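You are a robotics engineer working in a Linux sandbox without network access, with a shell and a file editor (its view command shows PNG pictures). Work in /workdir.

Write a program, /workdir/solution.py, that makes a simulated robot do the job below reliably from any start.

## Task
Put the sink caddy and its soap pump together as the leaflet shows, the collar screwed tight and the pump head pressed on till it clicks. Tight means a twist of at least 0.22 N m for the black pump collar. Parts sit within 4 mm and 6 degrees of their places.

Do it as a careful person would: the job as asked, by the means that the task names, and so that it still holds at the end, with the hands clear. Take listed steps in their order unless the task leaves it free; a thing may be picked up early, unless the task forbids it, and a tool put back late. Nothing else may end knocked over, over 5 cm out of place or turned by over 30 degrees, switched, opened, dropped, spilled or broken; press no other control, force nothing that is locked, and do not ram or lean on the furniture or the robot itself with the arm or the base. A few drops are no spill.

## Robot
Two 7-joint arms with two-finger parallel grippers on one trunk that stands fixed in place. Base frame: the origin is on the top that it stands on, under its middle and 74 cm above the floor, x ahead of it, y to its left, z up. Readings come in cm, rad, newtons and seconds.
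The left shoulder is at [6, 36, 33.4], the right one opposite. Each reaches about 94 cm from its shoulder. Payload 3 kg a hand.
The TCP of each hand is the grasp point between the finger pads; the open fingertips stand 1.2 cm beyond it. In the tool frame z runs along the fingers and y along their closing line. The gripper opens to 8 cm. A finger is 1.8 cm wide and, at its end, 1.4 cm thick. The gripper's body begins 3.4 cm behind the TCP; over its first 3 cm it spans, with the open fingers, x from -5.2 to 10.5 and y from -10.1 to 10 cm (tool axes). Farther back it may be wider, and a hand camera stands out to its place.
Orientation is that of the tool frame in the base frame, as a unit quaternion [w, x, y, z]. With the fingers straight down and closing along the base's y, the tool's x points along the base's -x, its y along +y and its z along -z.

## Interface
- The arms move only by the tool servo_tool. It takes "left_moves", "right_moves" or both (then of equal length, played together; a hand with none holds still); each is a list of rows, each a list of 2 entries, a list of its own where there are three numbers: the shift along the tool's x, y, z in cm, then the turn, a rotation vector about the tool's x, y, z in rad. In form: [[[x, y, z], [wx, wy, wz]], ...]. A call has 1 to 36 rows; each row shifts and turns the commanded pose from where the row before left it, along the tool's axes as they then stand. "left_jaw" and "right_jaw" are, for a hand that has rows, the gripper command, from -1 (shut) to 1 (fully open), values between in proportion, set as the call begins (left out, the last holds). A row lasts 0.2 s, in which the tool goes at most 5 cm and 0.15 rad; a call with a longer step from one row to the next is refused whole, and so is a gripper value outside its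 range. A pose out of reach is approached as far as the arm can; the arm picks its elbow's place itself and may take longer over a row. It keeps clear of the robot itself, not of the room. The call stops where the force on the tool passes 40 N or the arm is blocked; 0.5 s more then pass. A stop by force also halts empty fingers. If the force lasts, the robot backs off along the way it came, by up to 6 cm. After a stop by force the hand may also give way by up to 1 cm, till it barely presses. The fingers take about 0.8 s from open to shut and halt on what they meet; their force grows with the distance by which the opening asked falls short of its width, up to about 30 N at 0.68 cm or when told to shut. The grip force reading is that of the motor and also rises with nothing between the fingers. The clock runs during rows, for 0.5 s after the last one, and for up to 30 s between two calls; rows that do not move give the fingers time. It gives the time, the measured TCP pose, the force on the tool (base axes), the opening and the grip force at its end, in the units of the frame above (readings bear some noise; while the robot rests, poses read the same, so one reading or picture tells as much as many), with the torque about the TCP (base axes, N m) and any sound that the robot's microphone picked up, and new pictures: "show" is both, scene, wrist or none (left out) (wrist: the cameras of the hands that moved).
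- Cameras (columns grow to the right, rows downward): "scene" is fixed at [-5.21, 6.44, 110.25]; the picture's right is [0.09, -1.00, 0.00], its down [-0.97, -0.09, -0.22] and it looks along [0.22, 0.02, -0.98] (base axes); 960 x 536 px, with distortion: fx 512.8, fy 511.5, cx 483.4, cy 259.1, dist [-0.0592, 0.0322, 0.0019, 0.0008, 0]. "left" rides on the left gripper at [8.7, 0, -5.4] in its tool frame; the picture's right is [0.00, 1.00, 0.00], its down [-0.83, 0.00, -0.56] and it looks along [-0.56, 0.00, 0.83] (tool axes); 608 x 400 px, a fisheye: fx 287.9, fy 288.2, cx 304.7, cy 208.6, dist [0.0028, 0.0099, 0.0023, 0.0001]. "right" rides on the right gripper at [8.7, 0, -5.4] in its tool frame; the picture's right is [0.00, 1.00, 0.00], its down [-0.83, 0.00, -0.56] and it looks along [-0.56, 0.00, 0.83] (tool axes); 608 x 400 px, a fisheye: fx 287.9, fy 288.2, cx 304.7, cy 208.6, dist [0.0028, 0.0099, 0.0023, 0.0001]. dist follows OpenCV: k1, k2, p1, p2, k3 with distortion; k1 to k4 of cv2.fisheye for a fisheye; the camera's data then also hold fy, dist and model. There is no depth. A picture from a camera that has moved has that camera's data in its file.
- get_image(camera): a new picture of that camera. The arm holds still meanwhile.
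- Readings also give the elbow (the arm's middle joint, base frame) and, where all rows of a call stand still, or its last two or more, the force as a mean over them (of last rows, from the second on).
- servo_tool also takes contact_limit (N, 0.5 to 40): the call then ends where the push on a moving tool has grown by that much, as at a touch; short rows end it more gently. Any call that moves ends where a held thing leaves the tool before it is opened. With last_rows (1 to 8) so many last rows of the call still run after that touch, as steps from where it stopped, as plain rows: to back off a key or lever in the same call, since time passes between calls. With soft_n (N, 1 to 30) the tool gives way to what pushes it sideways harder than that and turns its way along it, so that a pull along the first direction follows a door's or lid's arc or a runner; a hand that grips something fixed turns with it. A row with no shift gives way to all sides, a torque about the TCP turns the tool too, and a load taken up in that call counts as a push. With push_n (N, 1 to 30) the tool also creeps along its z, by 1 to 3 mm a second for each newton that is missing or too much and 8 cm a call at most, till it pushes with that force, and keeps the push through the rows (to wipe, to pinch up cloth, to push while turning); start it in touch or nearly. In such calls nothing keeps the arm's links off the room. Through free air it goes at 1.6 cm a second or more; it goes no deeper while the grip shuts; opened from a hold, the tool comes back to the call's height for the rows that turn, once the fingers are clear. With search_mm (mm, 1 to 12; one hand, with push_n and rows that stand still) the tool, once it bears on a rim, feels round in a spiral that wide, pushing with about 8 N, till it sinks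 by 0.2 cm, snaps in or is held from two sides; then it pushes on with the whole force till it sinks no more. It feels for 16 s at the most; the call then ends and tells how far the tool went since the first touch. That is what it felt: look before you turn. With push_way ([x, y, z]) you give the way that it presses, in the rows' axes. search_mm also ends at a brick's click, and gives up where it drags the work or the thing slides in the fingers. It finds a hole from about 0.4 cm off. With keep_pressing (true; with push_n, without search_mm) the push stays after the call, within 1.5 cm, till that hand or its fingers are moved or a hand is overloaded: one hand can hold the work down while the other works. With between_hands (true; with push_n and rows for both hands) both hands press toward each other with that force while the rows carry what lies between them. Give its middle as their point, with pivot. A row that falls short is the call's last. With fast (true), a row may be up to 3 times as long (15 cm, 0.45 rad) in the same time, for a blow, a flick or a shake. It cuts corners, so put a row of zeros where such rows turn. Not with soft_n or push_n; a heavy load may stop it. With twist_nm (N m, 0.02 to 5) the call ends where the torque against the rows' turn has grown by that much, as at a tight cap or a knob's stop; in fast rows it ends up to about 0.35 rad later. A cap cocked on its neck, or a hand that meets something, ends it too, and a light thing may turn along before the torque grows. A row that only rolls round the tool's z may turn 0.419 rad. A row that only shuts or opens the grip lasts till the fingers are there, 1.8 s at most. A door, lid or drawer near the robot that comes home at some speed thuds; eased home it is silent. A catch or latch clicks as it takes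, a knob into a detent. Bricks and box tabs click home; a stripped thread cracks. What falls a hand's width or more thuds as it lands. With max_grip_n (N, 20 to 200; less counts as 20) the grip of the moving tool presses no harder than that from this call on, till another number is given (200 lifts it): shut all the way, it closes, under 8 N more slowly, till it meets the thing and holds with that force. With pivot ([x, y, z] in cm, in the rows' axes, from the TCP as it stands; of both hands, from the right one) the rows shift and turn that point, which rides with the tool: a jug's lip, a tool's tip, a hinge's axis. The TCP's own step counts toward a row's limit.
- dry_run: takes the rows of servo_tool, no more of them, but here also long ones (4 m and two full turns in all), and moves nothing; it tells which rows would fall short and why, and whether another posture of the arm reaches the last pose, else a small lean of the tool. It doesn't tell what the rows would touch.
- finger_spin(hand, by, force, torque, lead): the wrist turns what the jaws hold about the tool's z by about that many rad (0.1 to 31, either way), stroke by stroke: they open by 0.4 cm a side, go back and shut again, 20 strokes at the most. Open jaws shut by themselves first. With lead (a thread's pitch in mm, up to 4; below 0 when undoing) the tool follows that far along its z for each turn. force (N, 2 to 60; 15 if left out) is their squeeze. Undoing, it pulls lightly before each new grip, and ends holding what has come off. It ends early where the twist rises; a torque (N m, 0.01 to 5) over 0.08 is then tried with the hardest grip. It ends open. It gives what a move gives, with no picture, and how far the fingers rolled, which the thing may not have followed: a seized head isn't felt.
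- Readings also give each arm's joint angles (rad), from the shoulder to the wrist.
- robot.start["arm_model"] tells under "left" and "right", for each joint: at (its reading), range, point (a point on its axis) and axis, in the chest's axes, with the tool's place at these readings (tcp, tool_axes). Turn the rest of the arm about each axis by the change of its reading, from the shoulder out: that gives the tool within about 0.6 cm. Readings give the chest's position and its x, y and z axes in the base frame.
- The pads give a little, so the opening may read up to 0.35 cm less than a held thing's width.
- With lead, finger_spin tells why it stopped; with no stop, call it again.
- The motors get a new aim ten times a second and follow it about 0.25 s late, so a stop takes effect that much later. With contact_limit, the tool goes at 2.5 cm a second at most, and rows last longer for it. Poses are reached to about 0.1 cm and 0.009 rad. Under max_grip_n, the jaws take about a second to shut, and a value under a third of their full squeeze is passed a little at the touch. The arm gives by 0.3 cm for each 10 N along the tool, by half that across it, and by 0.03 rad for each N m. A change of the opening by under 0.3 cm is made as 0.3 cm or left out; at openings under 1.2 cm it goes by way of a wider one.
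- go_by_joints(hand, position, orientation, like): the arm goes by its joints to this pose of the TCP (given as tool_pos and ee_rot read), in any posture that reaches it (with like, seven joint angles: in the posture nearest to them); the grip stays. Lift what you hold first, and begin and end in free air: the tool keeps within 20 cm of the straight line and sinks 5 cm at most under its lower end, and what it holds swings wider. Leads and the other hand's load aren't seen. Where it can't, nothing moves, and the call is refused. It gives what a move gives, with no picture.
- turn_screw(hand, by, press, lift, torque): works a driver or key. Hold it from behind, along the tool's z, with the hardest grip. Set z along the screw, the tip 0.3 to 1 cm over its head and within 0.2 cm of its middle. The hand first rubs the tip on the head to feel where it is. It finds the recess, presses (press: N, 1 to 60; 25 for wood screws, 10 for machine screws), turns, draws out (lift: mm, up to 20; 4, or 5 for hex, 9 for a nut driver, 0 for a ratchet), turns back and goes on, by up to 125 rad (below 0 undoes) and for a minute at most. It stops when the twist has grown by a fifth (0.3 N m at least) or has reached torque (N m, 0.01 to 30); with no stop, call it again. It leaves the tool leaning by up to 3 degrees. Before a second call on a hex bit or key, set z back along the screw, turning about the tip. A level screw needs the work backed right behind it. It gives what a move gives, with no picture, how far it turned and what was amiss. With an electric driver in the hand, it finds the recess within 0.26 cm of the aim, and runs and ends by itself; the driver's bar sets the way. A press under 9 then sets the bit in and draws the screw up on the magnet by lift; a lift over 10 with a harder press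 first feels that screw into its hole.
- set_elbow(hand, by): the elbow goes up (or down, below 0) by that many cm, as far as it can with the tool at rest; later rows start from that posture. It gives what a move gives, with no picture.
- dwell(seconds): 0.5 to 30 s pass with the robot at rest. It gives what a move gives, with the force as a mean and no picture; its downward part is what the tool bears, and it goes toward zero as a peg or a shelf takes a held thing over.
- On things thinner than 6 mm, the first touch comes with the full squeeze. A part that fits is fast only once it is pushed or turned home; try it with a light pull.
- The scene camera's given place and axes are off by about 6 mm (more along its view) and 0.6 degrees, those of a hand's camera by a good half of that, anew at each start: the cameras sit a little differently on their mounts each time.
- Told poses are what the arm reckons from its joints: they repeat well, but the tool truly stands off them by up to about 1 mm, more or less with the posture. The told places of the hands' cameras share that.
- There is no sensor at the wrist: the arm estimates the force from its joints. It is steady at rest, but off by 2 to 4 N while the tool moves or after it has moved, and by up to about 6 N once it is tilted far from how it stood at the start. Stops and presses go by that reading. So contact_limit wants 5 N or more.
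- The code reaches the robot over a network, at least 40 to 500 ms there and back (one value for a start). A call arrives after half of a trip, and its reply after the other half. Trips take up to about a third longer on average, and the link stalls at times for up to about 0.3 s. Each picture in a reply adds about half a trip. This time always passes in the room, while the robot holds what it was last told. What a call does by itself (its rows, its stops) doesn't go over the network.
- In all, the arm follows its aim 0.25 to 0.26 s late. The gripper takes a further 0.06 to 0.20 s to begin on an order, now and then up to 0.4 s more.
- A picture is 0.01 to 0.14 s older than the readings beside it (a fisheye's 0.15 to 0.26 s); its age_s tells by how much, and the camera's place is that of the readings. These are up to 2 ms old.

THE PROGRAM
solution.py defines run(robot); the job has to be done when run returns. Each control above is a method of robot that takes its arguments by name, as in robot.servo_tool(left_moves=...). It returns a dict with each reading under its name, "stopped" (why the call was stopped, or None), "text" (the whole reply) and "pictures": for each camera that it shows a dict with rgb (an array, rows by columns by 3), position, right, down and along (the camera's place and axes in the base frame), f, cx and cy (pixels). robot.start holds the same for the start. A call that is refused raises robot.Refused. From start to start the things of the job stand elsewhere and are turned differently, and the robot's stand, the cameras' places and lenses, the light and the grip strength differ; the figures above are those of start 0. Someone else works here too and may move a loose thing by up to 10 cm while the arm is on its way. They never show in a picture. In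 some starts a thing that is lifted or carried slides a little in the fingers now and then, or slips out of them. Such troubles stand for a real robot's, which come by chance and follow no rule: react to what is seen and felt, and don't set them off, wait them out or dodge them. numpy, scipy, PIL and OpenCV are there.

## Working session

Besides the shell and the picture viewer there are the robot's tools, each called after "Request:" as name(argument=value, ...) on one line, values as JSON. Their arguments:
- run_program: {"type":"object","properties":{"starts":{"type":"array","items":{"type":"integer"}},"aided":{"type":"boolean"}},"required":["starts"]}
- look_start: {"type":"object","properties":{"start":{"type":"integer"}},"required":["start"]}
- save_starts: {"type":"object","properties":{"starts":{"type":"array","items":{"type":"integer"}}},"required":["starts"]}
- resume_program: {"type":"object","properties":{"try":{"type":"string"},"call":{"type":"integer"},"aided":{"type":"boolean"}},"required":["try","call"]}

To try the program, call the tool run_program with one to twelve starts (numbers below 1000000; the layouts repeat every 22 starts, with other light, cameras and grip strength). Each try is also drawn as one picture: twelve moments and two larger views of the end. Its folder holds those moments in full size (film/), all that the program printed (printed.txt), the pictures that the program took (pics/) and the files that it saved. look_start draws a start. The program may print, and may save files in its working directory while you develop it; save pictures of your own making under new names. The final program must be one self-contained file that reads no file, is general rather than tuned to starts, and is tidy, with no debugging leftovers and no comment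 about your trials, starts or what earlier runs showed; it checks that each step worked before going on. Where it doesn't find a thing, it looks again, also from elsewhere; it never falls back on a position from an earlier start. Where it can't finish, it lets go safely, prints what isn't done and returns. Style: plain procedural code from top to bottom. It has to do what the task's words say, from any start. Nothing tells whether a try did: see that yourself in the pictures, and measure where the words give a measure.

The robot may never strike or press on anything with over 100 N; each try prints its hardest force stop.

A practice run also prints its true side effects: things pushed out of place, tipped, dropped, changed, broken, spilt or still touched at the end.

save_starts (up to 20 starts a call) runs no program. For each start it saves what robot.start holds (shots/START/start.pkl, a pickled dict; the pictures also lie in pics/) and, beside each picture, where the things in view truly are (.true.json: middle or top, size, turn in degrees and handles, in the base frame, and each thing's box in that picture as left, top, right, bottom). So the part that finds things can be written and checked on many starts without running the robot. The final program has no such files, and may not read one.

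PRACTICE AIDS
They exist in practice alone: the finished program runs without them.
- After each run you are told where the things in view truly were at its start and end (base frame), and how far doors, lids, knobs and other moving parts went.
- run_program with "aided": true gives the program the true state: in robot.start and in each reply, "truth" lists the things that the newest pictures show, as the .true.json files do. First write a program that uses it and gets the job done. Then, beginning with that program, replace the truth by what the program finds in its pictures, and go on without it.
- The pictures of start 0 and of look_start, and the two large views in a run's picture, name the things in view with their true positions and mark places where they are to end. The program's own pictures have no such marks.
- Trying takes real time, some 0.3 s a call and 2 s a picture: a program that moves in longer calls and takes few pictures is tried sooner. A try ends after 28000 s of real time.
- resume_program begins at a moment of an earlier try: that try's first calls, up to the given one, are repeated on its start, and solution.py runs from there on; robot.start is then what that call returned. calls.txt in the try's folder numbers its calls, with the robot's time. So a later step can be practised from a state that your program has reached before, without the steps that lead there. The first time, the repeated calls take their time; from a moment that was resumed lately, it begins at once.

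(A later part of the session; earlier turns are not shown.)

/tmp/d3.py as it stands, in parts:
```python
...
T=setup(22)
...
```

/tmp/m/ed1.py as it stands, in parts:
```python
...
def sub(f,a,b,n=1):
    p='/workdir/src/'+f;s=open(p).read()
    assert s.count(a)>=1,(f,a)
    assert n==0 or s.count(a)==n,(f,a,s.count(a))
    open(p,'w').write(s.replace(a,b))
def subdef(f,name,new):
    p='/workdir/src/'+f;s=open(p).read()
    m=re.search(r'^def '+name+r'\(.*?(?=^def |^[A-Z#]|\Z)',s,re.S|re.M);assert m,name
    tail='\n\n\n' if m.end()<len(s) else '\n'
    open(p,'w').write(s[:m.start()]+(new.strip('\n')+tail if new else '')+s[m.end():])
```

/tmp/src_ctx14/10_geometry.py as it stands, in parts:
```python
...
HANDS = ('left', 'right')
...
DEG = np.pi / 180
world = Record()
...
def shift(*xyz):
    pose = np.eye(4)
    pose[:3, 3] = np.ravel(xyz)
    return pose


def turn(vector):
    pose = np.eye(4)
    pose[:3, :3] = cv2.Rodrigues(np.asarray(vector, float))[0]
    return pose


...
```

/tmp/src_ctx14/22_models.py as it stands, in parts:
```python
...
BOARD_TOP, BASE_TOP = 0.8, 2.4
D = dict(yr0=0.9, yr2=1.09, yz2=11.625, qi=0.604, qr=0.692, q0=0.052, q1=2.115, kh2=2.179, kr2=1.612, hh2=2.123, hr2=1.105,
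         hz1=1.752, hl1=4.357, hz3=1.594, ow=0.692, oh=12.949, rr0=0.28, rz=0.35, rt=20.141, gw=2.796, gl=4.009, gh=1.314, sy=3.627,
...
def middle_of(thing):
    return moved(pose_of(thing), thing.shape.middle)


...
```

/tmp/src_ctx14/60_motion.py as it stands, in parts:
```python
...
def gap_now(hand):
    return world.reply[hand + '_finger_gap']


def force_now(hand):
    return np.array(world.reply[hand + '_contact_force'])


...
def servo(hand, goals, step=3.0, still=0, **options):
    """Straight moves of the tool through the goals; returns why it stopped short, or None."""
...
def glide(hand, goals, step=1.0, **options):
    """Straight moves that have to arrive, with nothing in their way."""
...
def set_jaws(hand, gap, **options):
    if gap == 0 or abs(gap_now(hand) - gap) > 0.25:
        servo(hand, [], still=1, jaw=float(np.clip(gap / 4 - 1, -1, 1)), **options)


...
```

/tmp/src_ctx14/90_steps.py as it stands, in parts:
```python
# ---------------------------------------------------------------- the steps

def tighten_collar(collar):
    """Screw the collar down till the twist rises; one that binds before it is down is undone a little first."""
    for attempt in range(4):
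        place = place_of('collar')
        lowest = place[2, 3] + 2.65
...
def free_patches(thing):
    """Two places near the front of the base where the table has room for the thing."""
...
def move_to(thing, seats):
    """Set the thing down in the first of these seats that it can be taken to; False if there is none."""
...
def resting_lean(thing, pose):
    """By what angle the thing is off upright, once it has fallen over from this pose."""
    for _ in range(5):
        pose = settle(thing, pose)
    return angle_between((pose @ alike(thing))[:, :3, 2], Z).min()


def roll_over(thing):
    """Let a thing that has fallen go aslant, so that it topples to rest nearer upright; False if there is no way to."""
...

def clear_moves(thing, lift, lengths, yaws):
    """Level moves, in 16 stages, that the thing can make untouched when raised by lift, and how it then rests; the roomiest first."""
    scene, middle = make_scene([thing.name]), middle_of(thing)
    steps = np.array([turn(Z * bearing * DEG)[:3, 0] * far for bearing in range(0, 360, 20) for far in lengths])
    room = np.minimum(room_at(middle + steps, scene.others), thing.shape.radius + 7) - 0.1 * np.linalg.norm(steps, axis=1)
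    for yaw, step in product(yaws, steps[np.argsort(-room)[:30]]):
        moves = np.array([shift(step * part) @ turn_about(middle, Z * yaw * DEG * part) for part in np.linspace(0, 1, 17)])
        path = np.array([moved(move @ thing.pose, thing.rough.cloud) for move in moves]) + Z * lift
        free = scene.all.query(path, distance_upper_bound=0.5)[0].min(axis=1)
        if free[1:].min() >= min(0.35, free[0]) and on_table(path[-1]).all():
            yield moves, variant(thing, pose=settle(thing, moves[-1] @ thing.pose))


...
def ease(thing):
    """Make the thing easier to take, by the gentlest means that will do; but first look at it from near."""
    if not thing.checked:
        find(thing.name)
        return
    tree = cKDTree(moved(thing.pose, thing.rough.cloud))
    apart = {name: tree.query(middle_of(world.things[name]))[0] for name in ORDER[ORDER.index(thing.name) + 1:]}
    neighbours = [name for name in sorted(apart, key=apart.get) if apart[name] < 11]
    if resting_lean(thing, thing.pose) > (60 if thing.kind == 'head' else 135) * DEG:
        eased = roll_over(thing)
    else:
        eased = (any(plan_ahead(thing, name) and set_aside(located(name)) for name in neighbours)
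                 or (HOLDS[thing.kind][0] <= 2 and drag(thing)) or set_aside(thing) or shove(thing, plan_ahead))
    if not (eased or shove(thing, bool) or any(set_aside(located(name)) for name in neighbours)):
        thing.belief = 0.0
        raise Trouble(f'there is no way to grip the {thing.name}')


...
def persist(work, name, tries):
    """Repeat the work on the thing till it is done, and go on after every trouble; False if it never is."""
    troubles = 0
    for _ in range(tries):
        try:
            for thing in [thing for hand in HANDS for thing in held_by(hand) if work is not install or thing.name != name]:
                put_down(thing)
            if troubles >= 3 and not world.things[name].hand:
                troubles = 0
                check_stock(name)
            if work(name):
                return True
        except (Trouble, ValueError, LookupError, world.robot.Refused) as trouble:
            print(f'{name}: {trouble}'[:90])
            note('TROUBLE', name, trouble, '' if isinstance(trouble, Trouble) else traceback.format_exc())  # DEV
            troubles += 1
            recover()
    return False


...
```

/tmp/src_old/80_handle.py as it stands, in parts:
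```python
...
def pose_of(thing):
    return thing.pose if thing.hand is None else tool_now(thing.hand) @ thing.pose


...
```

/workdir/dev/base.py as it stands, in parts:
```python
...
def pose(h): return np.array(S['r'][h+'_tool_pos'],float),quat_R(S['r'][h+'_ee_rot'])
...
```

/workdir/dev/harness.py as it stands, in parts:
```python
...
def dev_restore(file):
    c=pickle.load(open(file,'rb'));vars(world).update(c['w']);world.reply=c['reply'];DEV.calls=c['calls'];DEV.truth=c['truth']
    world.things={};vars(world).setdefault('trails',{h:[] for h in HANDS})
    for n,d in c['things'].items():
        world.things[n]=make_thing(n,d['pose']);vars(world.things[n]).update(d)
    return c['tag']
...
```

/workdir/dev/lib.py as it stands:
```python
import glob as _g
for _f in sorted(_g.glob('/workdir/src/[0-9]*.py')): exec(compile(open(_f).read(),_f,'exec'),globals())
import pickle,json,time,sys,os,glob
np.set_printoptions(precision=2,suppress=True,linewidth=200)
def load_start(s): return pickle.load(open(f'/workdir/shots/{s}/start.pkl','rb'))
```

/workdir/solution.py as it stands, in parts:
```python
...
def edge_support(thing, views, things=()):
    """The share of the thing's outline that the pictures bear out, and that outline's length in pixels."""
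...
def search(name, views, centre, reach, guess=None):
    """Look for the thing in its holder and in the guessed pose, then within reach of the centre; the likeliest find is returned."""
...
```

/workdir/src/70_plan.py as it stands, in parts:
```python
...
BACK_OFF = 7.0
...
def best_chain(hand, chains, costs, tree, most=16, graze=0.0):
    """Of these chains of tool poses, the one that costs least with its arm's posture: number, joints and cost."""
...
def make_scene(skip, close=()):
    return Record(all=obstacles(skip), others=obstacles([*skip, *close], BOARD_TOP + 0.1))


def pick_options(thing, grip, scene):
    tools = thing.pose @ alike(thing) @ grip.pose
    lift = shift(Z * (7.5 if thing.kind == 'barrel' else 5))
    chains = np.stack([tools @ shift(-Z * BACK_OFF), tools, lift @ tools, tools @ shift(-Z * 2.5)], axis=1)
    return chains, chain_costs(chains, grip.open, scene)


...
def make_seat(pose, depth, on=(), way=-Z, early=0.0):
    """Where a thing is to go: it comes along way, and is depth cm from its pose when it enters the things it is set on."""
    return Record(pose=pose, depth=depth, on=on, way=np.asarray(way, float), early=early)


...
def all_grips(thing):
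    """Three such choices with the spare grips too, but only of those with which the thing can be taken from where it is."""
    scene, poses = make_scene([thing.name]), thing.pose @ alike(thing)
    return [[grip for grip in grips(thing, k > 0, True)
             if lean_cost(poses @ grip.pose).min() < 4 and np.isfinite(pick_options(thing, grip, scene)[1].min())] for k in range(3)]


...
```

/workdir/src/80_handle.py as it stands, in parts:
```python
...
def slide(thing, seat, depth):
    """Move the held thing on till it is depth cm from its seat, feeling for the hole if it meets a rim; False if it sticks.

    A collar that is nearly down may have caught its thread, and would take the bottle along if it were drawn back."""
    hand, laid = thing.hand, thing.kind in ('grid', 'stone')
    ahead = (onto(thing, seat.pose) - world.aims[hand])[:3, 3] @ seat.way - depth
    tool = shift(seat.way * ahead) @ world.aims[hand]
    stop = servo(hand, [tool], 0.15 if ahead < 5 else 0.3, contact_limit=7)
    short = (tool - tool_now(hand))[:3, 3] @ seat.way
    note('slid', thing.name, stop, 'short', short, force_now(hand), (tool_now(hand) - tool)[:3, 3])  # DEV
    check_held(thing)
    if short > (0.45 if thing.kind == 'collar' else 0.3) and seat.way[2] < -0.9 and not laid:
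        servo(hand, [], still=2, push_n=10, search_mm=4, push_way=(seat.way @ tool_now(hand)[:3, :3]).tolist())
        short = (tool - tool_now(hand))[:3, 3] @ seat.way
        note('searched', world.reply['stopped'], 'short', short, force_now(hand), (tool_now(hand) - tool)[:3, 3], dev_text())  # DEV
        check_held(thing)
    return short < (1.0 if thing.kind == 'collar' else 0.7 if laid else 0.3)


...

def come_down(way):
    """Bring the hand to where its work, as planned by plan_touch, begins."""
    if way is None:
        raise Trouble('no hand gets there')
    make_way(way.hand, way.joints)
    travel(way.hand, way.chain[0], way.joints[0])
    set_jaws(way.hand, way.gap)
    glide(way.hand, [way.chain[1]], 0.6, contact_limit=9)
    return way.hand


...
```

```bash
cd /workdir; cat /tmp/m/r2.py; grep -n "head" runs/030_start1033/log.txt | cut -c1-200 | sed -n 1,50p; ls runs/030_start1033/ck_*
```

```text
# wrong rests: chain of ease steps till a direct plan exists
__name__='x'
exec(open('/workdir/dev/plans.py').read())
class Done(Exception): pass
def pick(thing,plan): raise Done('%s %.1f w%.1f'%(plan.hand,plan.cost,plan.grip.width)+' %s %s'%(plan.grip.pose[:3,3],(thing.pose@plan.turn@plan.grip.pose)[:3,2]))
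def push(thing,goal,*a,**k):
    N[:]=[('shove',goal)];raise Done('shove')
N=[]
def note(*a): N[:]=[a]
_mt=move_to
def move_to(thing,seats):
    def gen():
        for s in seats:
            S[:]=[s];yield s
    return _mt(thing,gen())
S=[]
rng=np.random.default_rng(int(sys.argv[1]))
for n in sys.argv[2:]:
    n,ks=n.split(':')
    T=layout(2)
    for m in ORDER[:ORDER.index(n)]: T[m].pose=place_of(m);world.built.append(m)
    for m in ORDER[ORDER.index(n)+1:]: T[m].pose=shift(100,0,0)@T[m].pose
    t=T[n];t.belief=1;t.checked=True
    for k in map(int,ks):
        lying,count=ways_to_rest(t)[k]
        spot=world.origin+[rng.uniform(-8,4),(1 if n in PUMP else -1)*rng.uniform(24,36),0]
        t.pose=shift(spot)@turn(Z*rng.uniform(0,6.28))@lying@shift(-t.shape.weight)
        for step in range(5):
            for _ in range(5): t.pose=settle(t,t.pose)
            t0=time.time()
            p=plan_move(t,seat_of(n),setting_hands(n),usual_grips(t,3))
            print(n,LOOKS[t.kind][2][k][:2],middle_of(t).round(0),'lean %.0f'%(resting_lean(t,t.pose)/DEG),t.pose[2,:3].round(2),p and 'DIRECT',end=' ')
            if p: print();break
            try: ease(t)
            except Done as e:
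                print(e,N[0][0],'%.0fs'%(time.time()-t0),end=' ')
                if N[0][0]=='aside': t.pose=S[0].pose;print('seat lean %.0f'%(angle_between(t.pose[:3,2],Z)/DEG),flush=True)
                else: t.pose=N[0][-1];print(flush=True)
            except Trouble as e: print(e);break
53:[39 t69 r653]   try head [15.69 50.88  1.7 ] 0.55 [14.55 50.32  1.18] 4
54:[39 t69 r655] search head 0.55 [14.55 50.32  1.18] 0.01 TRUE 
158:[205 t545 r1859] === MARK head
159:[205 t545 r1861] plan head ('left', np.float64(5.6), array([0.13, 0.  , 1.78]), array([-0.26,  0.  , -0.97]), array([-1.33,  0.31,  0.66,  2.68,  2.62, -0.53, -2.91]))
160:[210 t558 r1876] confirm head [14.78 50.13  1.18] s0.73 lean[-0.3   0.24] 0.73 0.55 [0.   0.62 0.63] TRUE 
161:[212 t561 r1881] confirm head [14.79 50.14  1.22] s0.74 lean[-0.37  0.12] 0.74 0.55 [0.   0.74 0.64] TRUE 
162:[214 t566 r1886] gripped head 2.48 2.6 [-0.9  1.   1. ]
163:[216 t568 r1892] in hand head 0.63 (np.float64(0.21), array([ 0.06,  0.02, -0.  ]), 2) (np.float64(0.36), array([-1.01,  0.12,  2.29]), -34) (np.float64(0.14), array([-0.68,  0.04,  2.15]), -28)
165:[217 t570 r1895] TROUBLE head the right arm was stopped (stopped (left hand): the held thing left the tool; the commanded pose is now the measured one) 
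169:[233 t609 r1973]   try head [14.63 47.9   1.7 ] 0.46 [14.1  48.    0.94] 3
170:[233 t609 r1973] search head 0.46 [14.1  48.    0.94] 89.97 TRUE 
173:[238 t630 r2010] search head 0.53 [14.1  48.02  0.95] 89.94 TRUE 
174:[238 t630 r2016] plan head None
175:[244 t684 r2111] pushed head left 0 [-0.17  0.98  0.  ] 8.5 [-0.7  -0.12 -0.71] None [-1.2  1.3 -1.2] [-0.08  0.08 -0.04]
179:[256 t713 r2175]   try head [13.71 56.39  1.7 ] 0.49 [12.53 56.35  0.93] 3
180:[256 t713 r2175] search head 0.49 [12.53 56.35  0.93] 90.29 TRUE 
183:[262 t734 r2216] search head 0.56 [12.62 56.36  0.93] 89.95 TRUE 
184:[262 t734 r2232] plan head None
185:[269 t790 r2384] pushed head left 0 [ 0.94 -0.34  0.  ] 8.5 [-0.16  0.06 -0.98] None [-1.8 -0.9 -0.2] [ 0.19 -0.08  0.15]
189:[280 t816 r2446]   try head [20.64 53.62  1.7 ] 0.52 [18.97 53.67  0.95] 3
190:[280 t816 r2446] search head 0.52 [18.97 53.67  0.95] 90.14 TRUE 
193:[284 t838 r2490] search head 0.53 [19.14 53.65  0.95] 89.85 TRUE 
194:[284 t838 r2505] plan head None
195:[289 t886 r2678] pushed head left 0 [0.94 0.34 0.  ] 4.5 [-0.16 -0.06 -0.98] None [-1.6 -0.6 -0.2] [0.09 0.05 0.14]
199:[299 t912 r2728]   try head [23.4  54.52  1.7 ] 0.55 [22.26 55.39  0.95] 3
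200:[299 t912 r2728] search head 0.55 [22.26 55.39  0.95] 90.18 TRUE 
203:[305 t935 r2769] search head 0.52 [22.23 55.33  0.95] 90.17 TRUE 
204:[305 t935 r2785] plan head None
205:[310 t984 r2909] pushed head left 8 [-0.94 -0.34  0.  ] 4.5 [ 0.06 -0.16 -0.98] None [-0.2  0.3 -0.3] [0.04 0.02 0.06]
209:[321 t1005 r2957]   try head [20.48 53.46  1.7 ] 0.56 [19.38 54.4   0.94] 3
210:[321 t1005 r2957] search head 0.56 [19.38 54.4   0.94] 89.94 TRUE 
213:[327 t1029 r3006] search head 0.58 [19.38 54.32  0.93] 90.85 TRUE 
214:[327 t1029 r3020] plan head None
215:[332 t1074 r3160] pushed head left 0 [-0.94  0.34  0.  ] 4.5 [-0.41 -0.19 -0.89] None [ 0.4  1.9 -0.6] [ 0.04  0.01 -0.15]
219:[342 t1094 r3206]   try head [16.62 55.18  1.7 ] 0.58 [16.04 56.22  0.94] 3
220:[342 t1094 r3206] search head 0.58 [16.04 56.22  0.94] 90.09 TRUE 
223:[347 t1118 r3240] search head 0.61 [16.06 56.16  0.94] 90.6 TRUE 
224:[347 t1118 r3249] plan head None
225:[353 t1168 r3403] pushed head left 0 [ 0.77 -0.64  0.  ] 4.5 [-0.13  0.11 -0.98] None [-1.   0.2  0.5] [ 0.03 -0.08  0.11]
229:[365 t1199 r3485]   try head [19.12 52.59  1.7 ] 0.53 [18.78 54.    0.95] 3
230:[365 t1199 r3485] search head 0.53 [18.78 54.    0.95] 89.66 TRUE 
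233:[372 t1226 r3554] search head 0.64 [18.82 53.91  0.96] 90.2 TRUE 
234:[372 t1226 r3569] plan head None
235:[380 t1282 r3838] pushed head left 0 [0.94 0.34 0.  ] 4.5 [-0.16 -0.06 -0.98] None [-2.5 -0.7  3.5] [0.08 0.   0.15]
239:[391 t1309 r3899]   try head [22.08 54.28  1.7 ] 0.53 [21.51 55.24  0.93] 3
240:[391 t1309 r3899] search head 0.53 [21.51 55.24  0.93] 90.28 TRUE 
243:[396 t1335 r3938] search head 0.55 [21.57 55.18  0.93] 90.38 TRUE 
244:[396 t1335 r3948] plan head None
245:[400 t1380 r4115] pushed head left 8 [-0.94 -0.34  0.  ] 4.5 [ 0.06 -0.16 -0.98] stopped in row 21 (left hand): the force on the tool changed by as much as was asked; the commanded pose now lies o
249:[410 t1402 r4164]   try head [19.81 53.32  1.7 ] 0.54 [19.17 54.14  0.95] 3
runs/030_start1033/ck_0039.pkl
runs/030_start1033/ck_0064.pkl
runs/030_start1033/ck_0088.pkl
runs/030_start1033/ck_0112.pkl
runs/030_start1033/ck_0140.pkl
runs/030_start1033/ck_0164.pkl
runs/030_start1033/ck_0205.pkl
```

```bash
cd /workdir; python - <<'E'
exec(open('/tmp/m/ed1.py').read())
sub('90_steps.py','''def clear_moves(''','''def carry_out(thing):
    """Carry the thing, as it lies, to the free table; False if it is there already, or there is no way to."""
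    spots, foot = free_patches(thing), middle_of(thing) * [1, 1, 0]
    seats = [make_seat(shift(spot + Z * 0.1) @ turn(Z * yaw * DEG) @ shift(-foot) @ thing.pose, 0, early=0.4)
             for spot, yaw in product(spots, (0, 90, 270, 180))]
    return cdist(spots, [foot]).min() > 6 and move_to(thing, seats)


def clear_moves(''')
sub('90_steps.py',"eased = roll_over(thing)\n","eased = roll_over(thing) or carry_out(thing)\n")
sub('80_handle.py','''def come_down(''','''def let_rest(thing):
    """Let the thing go on the open table, where it will have to be found again; the fingers stay close till it has stopped rolling."""
    hand = thing.hand
    thing.hand, thing.pose, thing.belief = None, pose_of(thing), 0.0
    for more in (0.4, 0.7):
        set_jaws(hand, min(8, thing.width + more))
        servo(hand, [], still=4)
    draw_back(hand, thing.width)


def come_down(''')
subdef('80_handle.py','let_go','''
def draw_back(hand, width):
    set_jaws(hand, min(8, width + 1.0))
    glide(hand, [world.aims[hand] @ shift(-Z * 2), world.aims[hand] @ shift(-Z * BACK_OFF)])


def let_go(thing):
    hand = thing.hand
    thing.hand, thing.pose = None, pose_of(thing)
    draw_back(hand, thing.width)
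''')
s=open('src/90_steps.py').read()
import re
s,n=re.subn(r'( +)thing\.belief = 0\.0\n +let_go\(thing\)',r'\1let_rest(thing)',s);print(n)
open('src/90_steps.py','w').write(s)
E
sed -n '/^def servo/,/^def glide/p' src/60_motion.py
cat > /tmp/m/q2.py <<'E'
exec(open('/workdir/dev/lib.py').read());exec(open('/workdir/dev/harness.py').read())
def note(*a): print('  ',*a,flush=True)
class Done(Exception): pass
def pick(thing,plan): raise Done('%s %.1f w%.1f'%(plan.hand,plan.cost,plan.grip.width)+' %s %s'%(plan.grip.pose[:3,3],(thing.pose@plan.turn@plan.grip.pose)[:3,2]))
dev_restore('/workdir/runs/030_start1033/ck_0205.pkl')
for n in sys.argv[1:]:
    w=pickle.load(open('/workdir/runs/030_start1033/w%04d.pkl'%int(n),'rb'))
    p=world.things['head'];p.pose=w['things']['head']['pose'];print(n,middle_of(p),p.pose[:3,:3].T.ravel(),resting_lean(p,p.pose)/DEG);t0=time.time()
    try: print(carry_out(p),[len(c) for c in all_grips(p)])
    except Done as e: print(e)
    print('%.0fs'%(time.time()-t0),flush=True)
E
ls runs/030_start1033/w01[789]*.pkl runs/030_start1033/w02[0-3]*.pkl | xargs -n1 basename | tr '\n' ' '
```

```text
3
def servo(hand, goals, step=3.0, still=0, **options):
    """Straight moves of the tool through the goals; returns why it stopped short, or None."""
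    poses = [world.aims[hand]]
    for goal in goals:
        start = poses[-1]
        count = pieces(max(np.linalg.norm(goal[:3, 3] - start[:3, 3]) / step,
                           np.linalg.norm(turn_of(inverse(start) @ goal)) / 0.12), 1)
        poses += [blend(start, goal, (k + 1) / count) for k in range(count)]
    poses += poses[-1:] * still
    if 'jaw' in options:
        options[hand + '_jaw'] = options.pop('jaw')
    for first in range(0, len(poses) - 1, 36):
        part = poses[first:first + 37]
        rows = [row_between(a, b) for a, b in zip(part, part[1:])]
        try:
            take_in(world.robot.servo_tool(**{hand + '_moves': rows}, **options))
        except world.robot.Refused as refusal:
            raise Trouble(f'the {hand} arm refused a move ({refusal})')
        guided = 'push_n' in options or 'soft_n' in options
        world.aims[hand] = tool_now(hand) if world.reply['stopped'] or guided else part[-1]
        if world.reply['stopped']:
            return world.reply['stopped']
    return None


def glide(hand, goals, step=1.0, **options):
w0170.pkl w0172.pkl w0176.pkl w0179.pkl w0183.pkl w0184.pkl w0190.pkl w0191.pkl w0204.pkl w0205.pkl w0210.pkl w0212.pkl w0216.pkl w0227.pkl w0230.pkl w0233.pkl w0236.pkl w0238.pkl 
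```

```bash
cd /workdir; ls runs/030_start1033/w0[23]*.pkl | xargs -n1 basename | tr '\n' ' '; (OPENBLAS_NUM_THREADS=1 timeout 150 python /tmp/m/q2.py 238 > /tmp/o1 2>&1 &  OPENBLAS_NUM_THREADS=1 timeout 150 python /tmp/m/q2.py 262 284 > /tmp/o2 2>&1; wait); cat /tmp/o1 /tmp/o2
```

```text
w0204.pkl w0205.pkl w0210.pkl w0212.pkl w0216.pkl w0227.pkl w0230.pkl w0233.pkl w0236.pkl w0238.pkl w0249.pkl w0251.pkl w0256.pkl w0260.pkl w0262.pkl w0276.pkl w0278.pkl w0280.pkl w0282.pkl w0284.pkl w0295.pkl w0297.pkl w0299.pkl w0301.pkl w0305.pkl w0315.pkl w0318.pkl w0321.pkl w0324.pkl w0327.pkl w0337.pkl w0339.pkl w0342.pkl w0344.pkl w0347.pkl w0360.pkl w0362.pkl w0365.pkl w0368.pkl w0372.pkl w0386.pkl w0388.pkl w0391.pkl w0393.pkl w0396.pkl 238 [14.1  48.    0.94] [ 0.84  0.51  0.21 -0.18 -0.11  0.98  0.52 -0.86  0.  ] 89.98273947316238
False [0, 0, 0]
29s
262 [12.53 56.35  0.93] [ 0.96  0.17  0.2  -0.2  -0.04  0.98  0.17 -0.98 -0.01] 89.99153979115964
False [6, 6, 5]
44s
284 [18.97 53.67  0.95] [ 0.88 -0.42  0.21 -0.19  0.09  0.98 -0.43 -0.9  -0.  ] 89.98528935595859
False [6, 8, 9]
43s
```

```bash
cd /workdir; cat > /tmp/m/q3.py <<'E'
exec(open('/workdir/dev/lib.py').read());exec(open('/workdir/dev/harness.py').read())
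def note(*a): print('  ',*a,flush=True)
dev_restore('/workdir/runs/030_start1033/ck_0205.pkl')
for n in sys.argv[1:]:
    w=pickle.load(open('/workdir/runs/030_start1033/w%04d.pkl'%int(n),'rb'))
    p=world.things['head'];p.pose=w['things']['head']['pose'];print(n,middle_of(p),free_patches(p));t0=time.time()
    scene=make_scene(['head'])
    for ch in all_grips(p):
        for g in ch:
            c,co=pick_options(p,g,scene)
            print('  w%.1f'%g.width,g.pose[:3,3],c[0,1,:3,2],c[0,1,:3,0],'%.1f'%co.min(),[round(float(best_chain(h,c,co,scene.all).cost),1) for h in HANDS],flush=True)
E
(OPENBLAS_NUM_THREADS=1 timeout 100 python /tmp/m/q3.py 284 > /tmp/o1 2>&1 &  OPENBLAS_NUM_THREADS=1 timeout 100 python /tmp/m/q3.py 305 > /tmp/o2 2>&1; wait); cat /tmp/o1 /tmp/o2; grep -n "def hands_for" -A8 src/*.py
```

```text
284 [18.97 53.67  0.95] (array([17.92, 10.91,  0.  ]), array([15.92, -1.09,  0.  ]))
  w2.6 [0.   0.85 0.3 ] [ 0.19 -0.09 -0.98] [-0.43 -0.9  -0.  ] 0.1 [inf, inf]
  w2.6 [ 0.    0.85 -0.25] [ 0.19 -0.09 -0.98] [-0.43 -0.9  -0.  ] 0.1 [inf, inf]
  w2.6 [0.   1.01 0.25] [ 0.38  0.37 -0.85] [0.28 0.83 0.49] 0.4 [inf, inf]
  w2.6 [ 0.    0.96 -0.01] [ 0.3   0.15 -0.94] [0.36 0.9  0.26] 0.1 [inf, inf]
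  w2.6 [0.   0.85 0.3 ] [ 0.19 -0.09 -0.98] [0.43 0.9  0.  ] 0.1 [inf, inf]
  w2.6 [ 0.    0.85 -0.25] [ 0.19 -0.09 -0.98] [0.43 0.9  0.  ] 0.1 [inf, inf]
  w2.6 [0.06 0.82 0.1 ] [ 0.02 -0.27 -0.96] [-0.45 -0.86  0.23] 0.1 [inf, inf]
  w2.6 [ 0.    0.75 -0.38] [ 0.11 -0.23 -0.97] [-0.45 -0.88  0.16] 0.1 [inf, inf]
  w2.6 [-0.01  0.84  0.4 ] [ 0.25  0.01 -0.97] [-0.4  -0.91 -0.12] 0.1 [inf, inf]
  w2.6 [-0.02  0.83 -0.28] [ 0.19 -0.13 -0.97] [-0.44 -0.9   0.04] 0.1 [inf, inf]
  w2.6 [0.08 1.01 0.25] [ 0.32  0.4  -0.86] [0.31 0.81 0.5 ] 0.3 [inf, inf]
  w2.6 [0.05 0.81 0.55] [ 0.26  0.2  -0.94] [0.37 0.88 0.29] 0.1 [inf, inf]
  w2.6 [0.02 0.99 0.07] [ 0.31  0.23 -0.92] [0.34 0.88 0.34] 0.2 [inf, inf]
  w2.6 [0.09 0.84 0.39] [ 0.14  0.05 -0.99] [0.42 0.9  0.1 ] 0.0 [inf, inf]
  w2.6 [ 0.09  0.87 -0.21] [ 0.12 -0.01 -0.99] [0.42 0.9  0.05] 0.0 [inf, inf]
  w2.6 [0.04 0.49 0.23] [ 0.06 -0.18 -0.98] [ 0.44  0.89 -0.14] 0.0 [inf, inf]
  w2.6 [-0.01  0.84  0.15] [ 0.12 -0.25 -0.96] [ 0.46  0.87 -0.17] 0.1 [inf, inf]
  w2.6 [0.06 0.49 0.23] [ 0.03 -0.16 -0.99] [-0.44 -0.89  0.13] 0.0 [inf, inf]
  w2.6 [-0.01  0.82  0.08] [ 0.09 -0.32 -0.94] [-0.47 -0.85  0.24] 0.1 [inf, inf]
  w2.6 [0.1  0.84 0.22] [ 0.04 -0.12 -0.99] [-0.44 -0.9   0.1 ] 0.0 [inf, inf]
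  w2.6 [0.02 0.84 0.42] [ 0.23  0.05 -0.97] [0.4  0.9  0.14] 0.1 [inf, inf]
  w2.6 [-0.01  0.85  0.32] [ 0.22 -0.07 -0.97] [0.42 0.91 0.03] 0.1 [inf, inf]
  w2.6 [ 0.08  0.88 -0.19] [ 0.15  0.01 -0.99] [0.42 0.9  0.07] 0.0 [inf, inf]
  w2.6 [0.04 0.49 0.21] [ 0.04 -0.21 -0.98] [ 0.44  0.88 -0.17] 0.0 [inf, inf]
  w2.6 [0.03 0.84 0.18] [ 0.09 -0.2  -0.97] [ 0.45  0.88 -0.14] 0.1 [inf, inf]
305 [22.26 55.39  0.95] (array([17.92, 10.91,  0.  ]), array([15.92, -1.09,  0.  ]))
  w2.6 [0.   0.85 0.3 ] [ 0.15 -0.14 -0.98] [-0.7  -0.71 -0.  ] 0.0 [inf, inf]
  w2.6 [ 0.    0.85 -0.25] [ 0.15 -0.14 -0.98] [-0.7  -0.71 -0.  ] 0.0 [inf, inf]
  w2.6 [ 0.    0.96 -0.01] [ 0.33  0.04 -0.94] [-0.64 -0.72 -0.26] 0.1 [inf, inf]
  w2.6 [0.   0.99 0.51] [ 0.6   0.4  -0.69] [0.39 0.6  0.69] 0.7 [inf, inf]
  w2.6 [0.   1.01 0.25] [ 0.48  0.23 -0.85] [0.53 0.69 0.49] 0.3 [inf, inf]
  w2.6 [ 0.    0.96 -0.01] [ 0.33  0.04 -0.94] [0.64 0.72 0.26] 0.1 [inf, inf]
  w2.6 [0.   0.85 0.3 ] [ 0.15 -0.14 -0.98] [0.7  0.71 0.  ] 0.0 [inf, inf]
  w2.6 [ 0.    0.85 -0.25] [ 0.15 -0.14 -0.98] [0.7  0.71 0.  ] 0.0 [inf, inf]
  w2.6 [-0.01  0.84  0.4 ] [ 0.24 -0.07 -0.97] [-0.68 -0.72 -0.12] 0.1 [inf, inf]
  w2.6 [-0.02  0.83 -0.28] [ 0.14 -0.19 -0.97] [-0.71 -0.7   0.03] 0.1 [inf, inf]
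  w2.6 [0.04 0.49 0.38] [ 0.2   0.03 -0.98] [-0.68 -0.71 -0.16] 0.0 [5.3, inf]
  w2.6 [-0.    0.98  0.57] [ 0.63  0.43 -0.65] [0.36 0.58 0.73] 0.8 [inf, inf]
  w2.6 [0.08 1.01 0.25] [ 0.44  0.28 -0.86] [0.56 0.66 0.5 ] 0.3 [inf, inf]
  w2.6 [0.05 0.81 0.55] [ 0.31  0.11 -0.94] [0.64 0.71 0.29] 0.1 [inf, inf]
  w2.6 [0.02 0.99 0.07] [ 0.37  0.12 -0.92] [0.62 0.71 0.34] 0.2 [inf, inf]
  w2.6 [0.09 0.84 0.39] [ 0.15  0.   -0.99] [0.69 0.71 0.1 ] 0.0 [inf, inf]
  w2.6 [ 0.09  0.87 -0.21] [ 0.11 -0.04 -0.99] [0.7  0.71 0.05] 0.0 [inf, inf]
  w2.6 [0.04 0.49 0.23] [-0.01 -0.18 -0.98] [ 0.71  0.69 -0.13] 0.0 [inf, inf]
  w2.6 [0.06 0.49 0.23] [-0.03 -0.15 -0.99] [-0.71 -0.7   0.13] 0.0 [inf, inf]
  w2.6 [0.1  0.84 0.22] [-0.01 -0.13 -0.99] [-0.71 -0.7   0.09] 0.0 [inf, inf]
  w2.6 [0.02 0.83 0.46] [ 0.27  0.01 -0.96] [-0.66 -0.72 -0.19] 0.1 [5.6, inf]
  w2.6 [0.   1.01 0.42] [ 0.56  0.34 -0.75] [0.45 0.64 0.62] 0.6 [inf, inf]
  w2.6 [0.02 0.84 0.42] [ 0.23 -0.02 -0.97] [0.68 0.72 0.14] 0.1 [4.8, inf]
  w2.6 [-0.01  0.85  0.32] [ 0.18 -0.14 -0.97] [0.7  0.71 0.03] 0.1 [inf, inf]
  w2.6 [ 0.08  0.88 -0.19] [ 0.14 -0.03 -0.99] [0.7  0.71 0.07] 0.0 [inf, inf]
  w2.6 [0.04 0.49 0.21] [-0.03 -0.2  -0.98] [ 0.71  0.69 -0.17] 0.0 [4.4, inf]
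src/75_stock.py:14:def hands_for(spot):
src/75_stock.py-15-    return HANDS if spot[1] > 0 else HANDS[::-1]
src/75_stock.py-16-
src/75_stock.py-17-
src/75_stock.py-18-def nudges(views, spread):
src/75_stock.py-19-    return [loosen([view], 'nudge', np.zeros(3), spread) for view in views]
src/75_stock.py-20-
src/75_stock.py-21-
src/75_stock.py-22-def snapshot(thing, views):
```

```bash
cd /workdir; python - <<'E'
exec(open('/tmp/m/ed1.py').read())
sub('90_steps.py','''    troubles = 0
    for _ in range(tries):
        try:''','''    troubles, deadline = 0, world.reply['t'] + PATIENCE
    for _ in range(tries):
        if world.reply['t'] > deadline:
            break
        try:''')
sub('90_steps.py','''the steps

def tighten''','''the steps

PATIENCE = 850  # seconds that may be spent on one thing


def tighten''')
E
python dev/build.py --final; python - <<'E'
import ast,re,builtins
s=open('/workdir/solution.py').read();t=ast.parse(s)
top=set()
for n in t.body:
    if isinstance(n,(ast.FunctionDef,ast.ClassDef)): top.add(n.name)
    elif isinstance(n,ast.Assign):
        for x in ast.walk(n):
            if isinstance(x,ast.Name) and isinstance(x.ctx,ast.Store): top.add(x.id)
    elif isinstance(n,(ast.Import,ast.ImportFrom)):
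        for a in n.names: top.add((a.asname or a.name).split('.')[0])
loads=[x.id for x in ast.walk(t) if isinstance(x,ast.Name) and isinstance(x.ctx,ast.Load)]
print('unused top',[n for n in top if n not in loads])
for f in t.body:
    if not isinstance(f,ast.FunctionDef): continue
    st={x.id for x in ast.walk(f) if isinstance(x,ast.Name) and isinstance(x.ctx,ast.Store)}
    args={a.arg for x in ast.walk(f) if isinstance(x,ast.arguments) for a in x.args+x.kwonlyargs+[y for y in (x.vararg,x.kwarg) if y]}
    st|={x.name for x in ast.walk(f) if isinstance(x,(ast.FunctionDef,ast.ExceptHandler)) and x.name}
    ld={x.id for x in ast.walk(f) if isinstance(x,ast.Name) and isinstance(x.ctx,ast.Load)}
    und=[n for n in ld if n not in st|args|top and not hasattr(builtins,n)]
    un=[n for n in (st|args)-ld if n not in('_',f.name)]
    if und or un: print(f.name,'UNDEFINED' if und else '',und,'unused',un)
print(len(s.splitlines()),'lines; longest',max(map(len,s.splitlines())))
print([l for l in s.splitlines() if re.search(r'DEV|dev_|note\(|traceback|pickle|open\(|truth',l)])
E
head -40 solution.py; grep -n "#" solution.py | grep -v -- "-----" | cut -c1-200
```

```text
unused top ['force_now', 'run']
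follow_base  [] unused ['was']
slide  [] unused ['stop']
2721 lines; longest 195
[]
from contextlib import suppress
from functools import cache
from itertools import islice, product
from types import SimpleNamespace as Record

import cv2
import numpy as np
from scipy.sparse.csgraph import dijkstra
from scipy.spatial import cKDTree
from scipy.spatial.distance import cdist
from scipy.spatial.transform import Rotation

HANDS = ('left', 'right')
OTHER = {'left': 'right', 'right': 'left'}
X, Y, Z = np.eye(3)
DEG = np.pi / 180
world = Record()


class Trouble(Exception):
    """A step did not work out."""


# ---------------------------------------------------------------- poses (4 x 4, cm and rad)

def unit(v):
    return v / (np.linalg.norm(v, axis=-1, keepdims=True) + 1e-12)


def shift(*xyz):
    pose = np.eye(4)
    pose[:3, 3] = np.ravel(xyz)
    return pose


def turn(vector):
    pose = np.eye(4)
    pose[:3, :3] = cv2.Rodrigues(np.asarray(vector, float))[0]
    return pose

568:# For each kind: the colour that gives it away, the height at which that shows, and the ways in which it can rest
569:# (how it is tipped, how it is rolled before that, and how many times it looks the same in a turn on the table).
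1405:# For each kind: the turns about its axis that look alike, and its grips, the better ones first (bearing, width between
1406:# the pads, the point between them). With its spare grips a thing can only be moved to where it is easier to take.
1640:# What the left hand's camera looks at, from the base's middle (x, y, bearing, slope, distance); the right one mirrors it.
2115:# For each thing: what it rests on and where, in the base's axes; how far above that it is let go, how deep it has then
2116:# gone in, and how much sooner it may be let go.
2335:PATIENCE = 850  # seconds that may be spent on one thing
```

```bash
cd /workdir; cat src/75_stock.py; sed -n '/^def travel/,/^def set_jaws/p' src/60_motion.py
```

```text
# ---------------------------------------------------------------- keeping track of the things

PUMP = ('bottle', 'barrel', 'ball', 'spring', 'plunger', 'collar', 'head')
CADDY = ('post 1', 'post 2', 'rail', 'grid', 'cup', 'stone', 'brush')
ORDER = PUMP + CADDY
CLEAREST_FIRST = ('barrel', 'post 1', 'post 2', 'rail', 'cup', 'grid', 'brush', 'stone', 'collar', 'spring', 'plunger', 'bottle', 'head', 'ball')
# What the left hand's camera looks at, from the base's middle (x, y, bearing, slope, distance); the right one mirrors it.
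TOUR = ((-14, 31, 180, 78, 32), (-2, 38, 90, 55, 38), (10, 31, 0, 65, 34), (17, 18, -35, 55, 34),
        (-8, 16, -120, 65, 32), (0, 0, -90, 55, 28), (0, 0, 0, 75, 28), (0, 0, 70, 60, 28))
STEADY = [0.04] * 3 + [0.001] * 3
UNSURE = [0.12] * 3 + [0.002] * 3


def hands_for(spot):
    return HANDS if spot[1] > 0 else HANDS[::-1]


def nudges(views, spread):
    return [loosen([view], 'nudge', np.zeros(3), spread) for view in views]


def snapshot(thing, views):
    """The thing's pose and the views' nudges, which a fit moves together."""
    return thing.pose, [view.nudge for view in views]


def restore(thing, views, pose, nudged):
    thing.pose = pose
    for view, nudge in zip(views, nudged):
        view.nudge = nudge


def rise(height):
    """Keep the hands above this height from now on."""
    for hand in HANDS:
        lowest = moved(tool_now(hand), box_corners(*hand_boxes(gap_now(hand))))[:, 2].min()
        way = [shift(Z * up) @ world.aims[hand] for up in np.linspace(0, height + 1 - lowest, 8)]
        if lowest < height and hand_room(way, gap_now(hand), around(hand))[1:].min() > 0.5:
            servo(hand, way[-1:], 2.0)
    world.floor = height


def survey():
    """Views of the whole table."""
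    views = []
    for hand, side in zip(HANDS, (1, -1)):
        park(OTHER[hand])
        for x, y, bearing, slope, far in TOUR:
            views += glance(hand, world.origin + [x, side * y, 1], from_bearing(side * bearing, slope), distances=(far, far + 6), content=0)
    park(HANDS[1])
    return views


def look_round(name, spot, distances, count):
    """Views of the spot from different sides."""
    views = []
    for hand in hands_for(spot):
        if not views and not held_by(hand):
            if not held_by(OTHER[hand]):
                park(OTHER[hand])
            for _ in range(count):
                views += glance(hand, spot, from_afresh(views, spot), distances=distances, ignore=[name], content=0)
    return views


def look_closely(thing):
    """The thing as it is found in views from near."""
    world.things[thing.name], world.floor = thing, world.lowest
    views = look_round(thing.name, middle_of(thing), tuple(max(far, 4 * thing.shape.radius) for far in (17, 21, 26)), 2)
    return search(thing.name, views, middle_of(thing), 1 + thing.shape.radius, thing.pose) if views else variant(thing, belief=0.0)


def hunt(lost):
    """Look for a thing first round where it was and then all over the table; every find is looked at from near."""
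    name, best, spot = lost.name, lost, middle_of(lost) * [1, 1, 0]
    for reach in (14, 60, 60):
        world.things.pop(name, None)
        rise(max(world.lowest, min(14, 2 * lost.shape.radius + 2)))
        views = survey() if reach > 20 else look_round(name, spot + Z * 2, (28, 34), 3)
        for _ in range(3 if views else 0):
            thing = search(name, views, world.origin if reach > 20 else spot, reach)
            if thing.belief < 0.15:
                break
            decoys, world.decoys = world.decoys + [(name, middle_of(thing))], []
            best = max(best, look_closely(thing), key=lambda find: find.belief)
            world.decoys = decoys
            if best.belief > (0.42 if reach < 20 else 0.32):
                return variant(best, checked=True)
    return variant(best, belief=0.0)


def find(name):
    thing = variant(world.things[name], belief=0.0)
    try:
        thing = hunt(thing)
    finally:
        world.things[name], world.floor, world.decoys = thing, world.lowest, []
    if thing.belief == 0:
        raise Trouble(f'the {name} is not to be found')
    return thing


def find_base():
    """A first idea of where the base is: from the fixed camera or, failing that, from the hands'."""
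    ahead = np.array([32.0, 0, 0])
    views = [take_view('scene')]
    for hand in (*HANDS, None):
        base = search('base', views, ahead, 30)
        if base.belief > 0.3:
            return base
        if hand:
            views = [view for view in views if view.hand] + glance(hand, ahead, from_bearing(0, 75), distances=(42, 48))
            park(hand)
    raise Trouble('the base is not to be found')


def find_plates(views):
    """Find the base and the boards, and learn from them how the hands' cameras sit on their mounts."""
    things, support = world.things, {name: 0.0 for name in LEVELS}
    for _ in range(2):
        for name, side, reach in (('base', 0, 6), ('pump board', 30, 18), ('caddy board', -30, 18)):
            if support[name] < 0.55:
                things[name] = search(name, views, world.origin + Y * side, reach, things['base'].pose if name == 'base' else None)
        plates = [things[name] for name in LEVELS]
        loose = [loosen_thing(plate, [1, 1, 0.03, 0.001, 0.001, 0.03]) for plate in plates]
        loose += [loosen([world.mounts], hand, world.lenses[hand][:3, 3], [0.3] * 3 + [0.006] * 3) for hand in HANDS]
        adjust(plates, views, loose + nudges(views, STEADY), (8, 5, 3, 2))
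        support = {plate.name: edge_support(plate, views)[0] for plate in plates}
        note('plates', *[(t.name, middle_of(t), round(support[t.name], 2), tr(t.name)) for t in plates])  # DEV
        if min(support.values()) > 0.55:
            return
    if min(support.values()) < 0.25:
        raise Trouble('the base and the boards are not clear to see')


def take_stock():
    """Find everything."""
    things = world.things
    for hand in HANDS[::-1]:
        park(hand)
    things['base'] = find_base()
    world.origin, world.floor, world.lowest = things['base'].pose[:3, 3] * [1, 1, 0], 15.0, 15.0
    views = survey()
    find_plates(views)
    world.origin = things['base'].pose[:3, 3] * [1, 1, 0]
    leaflet, spot = make_thing('leaflet', np.eye(4)), world.origin + X * 30
    chosen = [view for side in (-15, 15) for view in best_views(views, spot + [-8, side, 3], 3)]
    prepare(leaflet, chosen)
    if match_at(leaflet, chosen, rest_poses(leaflet, spot), square(14, 0.5)) > 0.3:
        things['leaflet'] = leaflet
    note('leaflet', 'leaflet' in things, middle_of(leaflet), edge_support(leaflet, chosen), tr('leaflet'))  # DEV
    for name in CLEAREST_FIRST:
        things[name] = search(name, views, things[BOARDS[name in CADDY]].pose[:3, 3], 32)
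    del views, chosen
    for name in CLEAREST_FIRST:
        if things[name].belief < (0.48 if name == 'ball' else 0.3):
            with suppress(Trouble):
                find(name)
    world.floor = world.lowest = 0.0


def check_stock(but):
    """Look over the whole table again, in case other things than this one have been pushed about."""
    try:
        rise(15)
        views = survey()
    finally:
        world.floor = world.lowest
    follow_base(views)
    for thing in [world.things[name] for name in (*BOARDS, *CLEAREST_FIRST) if name not in (*world.built, but)]:
        found = search(thing.name, views, middle_of(thing), 14, thing.pose)
        world.things[thing.name] = found if found.belief > 0.3 else variant(thing, belief=0.0)


def follow_base(views):
    """The base is loose: find where it has slid to, with all that is built on it."""
    base = world.things['base']
    before, was = base.pose, edge_support(base, views)
    adjust([base], views, [loosen_thing(base, [0.4, 0.4, 0.001, 0.0001, 0.0001, 0.02])] + nudges(views, STEADY), (10, 6, 4, 2.5, 1.5))
    support, length = edge_support(base, views)
    note('base', middle_of(base), turn_of(base.pose)[2] / DEG, was[0], support, length, tr('base'))  # DEV
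    if support < 0.3 and length > 200:
        found = search('base', views, before[:3, 3], 12)
        world.things['base'], base.pose = base, found.pose if found.belief > 0.35 else before
    for name in world.built:
        world.things[name].pose = base.pose @ inverse(before) @ world.things[name].pose


def travel(hand, goal, joints, first=True):
    """Take the tool through free air to the goal, which the arm reaches with these joint angles."""
    legs = find_route(hand, joints, around(hand))
    if legs is None and first and not world.parked[OTHER[hand]] and not held_by(OTHER[hand]):
        park(OTHER[hand], False)
        legs = find_route(hand, joints, around(hand))
    world.troubles.append((hand, goal))
    if legs is None:
        raise Trouble(f'no free way for the {hand} arm')
    world.parked[hand] = False
    for leg in legs[:-1]:
        go_leg(hand, leg)
    go_leg(hand, joints, goal)
    if np.linalg.norm((tool_now(hand) - goal)[:3, 3]) > 0.3:
        world.aims[hand] = tool_now(hand)
        glide(hand, [goal])
    world.troubles.pop()


def park(hand, first=True):
    if not world.parked[hand]:
        rest = world.arms[hand].rest
        travel(hand, tool_poses(hand, rest)[0], rest, first)
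        world.parked[hand] = True


def make_way(hand, joints):
    """Park the other arm if it is near any of these postures."""
    if not held_by(OTHER[hand]) and arms_apart(hand, ball_places(hand, joints), joints_now(OTHER[hand])).min() < 2:
        park(OTHER[hand])


def set_jaws(hand, gap, **options):
```

```bash
cd /workdir; grep -n "def force_now" -A3 src/*.py; grep -n "set_jaws(.*=" src/*.py; python - <<'E'
exec(open('/tmp/m/ed1.py').read())
sub('75_stock.py',"    before, was = base.pose, edge_support(base, views)\n","    before = base.pose\n")
sub('75_stock.py'," was[0],","")
sub('80_handle.py',"    stop = servo(hand, [tool], 0.15","    servo(hand, [tool], 0.15")
sub('80_handle.py',"note('slid', thing.name, stop,","note('slid', thing.name, world.reply['stopped'],")
subdef('60_motion.py','set_jaws','''
def set_jaws(hand, gap):
    if gap == 0 or abs(gap_now(hand) - gap) > 0.25:
        servo(hand, [], still=1, jaw=float(np.clip(gap / 4 - 1, -1, 1)))
''')
E
head -3 src/10_geometry.py; awk 'length>150{print FILENAME": "FNR": "length}' solution.py | wc -l; awk 'length>150 && !/# DEV$/{print FILENAME":"FNR": "$0}' src/*.py
```

```text
src/60_motion.py:17:def force_now(hand):
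src/60_motion.py-18-    return np.array(world.reply[hand + '_contact_force'])
src/60_motion.py-19-
src/60_motion.py-20-
from contextlib import suppress
from functools import cache
from itertools import islice, product
4
src/22_models.py:31:         return joined(lathe([(0, 0), (d.tr, 0), (d.tr, d.tz), (d.yr0, d.tz), (d.yr, d.tz + 0.2), (d.yr, d.fz0), (d.fr, d.fz0), (d.fr, d.fz1), (d.yr2, d.fz1),
src/22_models.py:58:         return joined(lathe([(0, 0), (d.w0, 0), (d.w1, d.wz1), (d.w2, d.wz1), (d.w2, d.wz2), (d.w6, d.wz6), (d.w3, d.wz3), (d.w7, d.wz7), (d.w4, d.wz4), (d.w5, d.wz5), (0, d.wz5)], 'wood', step))
src/22_models.py:66:                                for x, y, r, z in ((d.ax, d.ay, d.ar, 5), (d.ax1, d.ay1, d.ar1, d.az1), (d.ax2, d.ay2, d.ar2, d.az2), (d.ax3, d.ay3, d.ar3, d.az3))])
src/70_plan.py:115:         chains = np.stack([shift(-seat.way * (seat.depth + 3)) @ poses @ grip.pose, tools, tools @ shift(-Z * BACK_OFF), tools @ shift(-Z * 2.5)], axis=1)
```

```bash
cd /workdir; python - <<'E'
exec(open('/tmp/m/ed1.py').read())
subdef('60_motion.py','force_now','')
open('dev/harness.py','a').write("def force_now(hand): return np.array(world.reply[hand + '_contact_force'])\n")
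sub('22_models.py',"(d.yr, d.fz0), (d.fr, d.fz0), (d.fr, d.fz1), (d.yr2, d.fz1),\n                             (d.yr2, d.yz),","(d.yr, d.fz0), (d.fr, d.fz0),\n                             (d.fr, d.fz1), (d.yr2, d.fz1), (d.yr2, d.yz),")
sub('22_models.py',"(d.w6, d.wz6), (d.w3, d.wz3),","(d.w6, d.wz6),\n                             (d.w3, d.wz3),")
sub('22_models.py',"(d.ax1, d.ay1, d.ar1, d.az1), (d.ax2,","(d.ax1, d.ay1, d.ar1, d.az1),\n                                                  (d.ax2,")
sub('70_plan.py',"        chains = np.stack([shift(-seat.way * (seat.depth + 3)) @ poses @ grip.pose, tools,","        before = shift(-seat.way * (seat.depth + 3)) @ poses @ grip.pose\n        chains = np.stack([before, tools,")
sub('22_models.py',"D = dict(","# The measures of the parts in cm, as make_shape uses them.\nD = dict(")
p='src/10_geometry.py';s=open(p).read()
open(p,'w').write('''"""Put the sink caddy and its soap pump together.

Every part is found by fitting its outline to the pictures of the hands' cameras. One hand carries it to its seat while the
other watches, and the next part is begun only when this one is seen to sit in its place."""
'''+s)
E
python dev/build.py; OPENBLAS_NUM_THREADS=1 timeout 120 python /tmp/m/c.py 2 3; python dev/build.py --final; python -c "
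import runpy;g=runpy.run_path('solution.py');print(len(g))"; grep -c DEV solution.py; grep -n "force_now\|note(" solution.py; ls order.txt resume.txt; cp -r src /tmp/src_032; cp solution.py /tmp/final_032.py
```

```text
2 ball [25. 30.] right 3.8 1.6 11s
3 barrel [40. 38.] left 4.9 1.6 13s
274
0
ls: cannot access 'order.txt': No such file or directory
ls: cannot access 'resume.txt': No such file or directory
```

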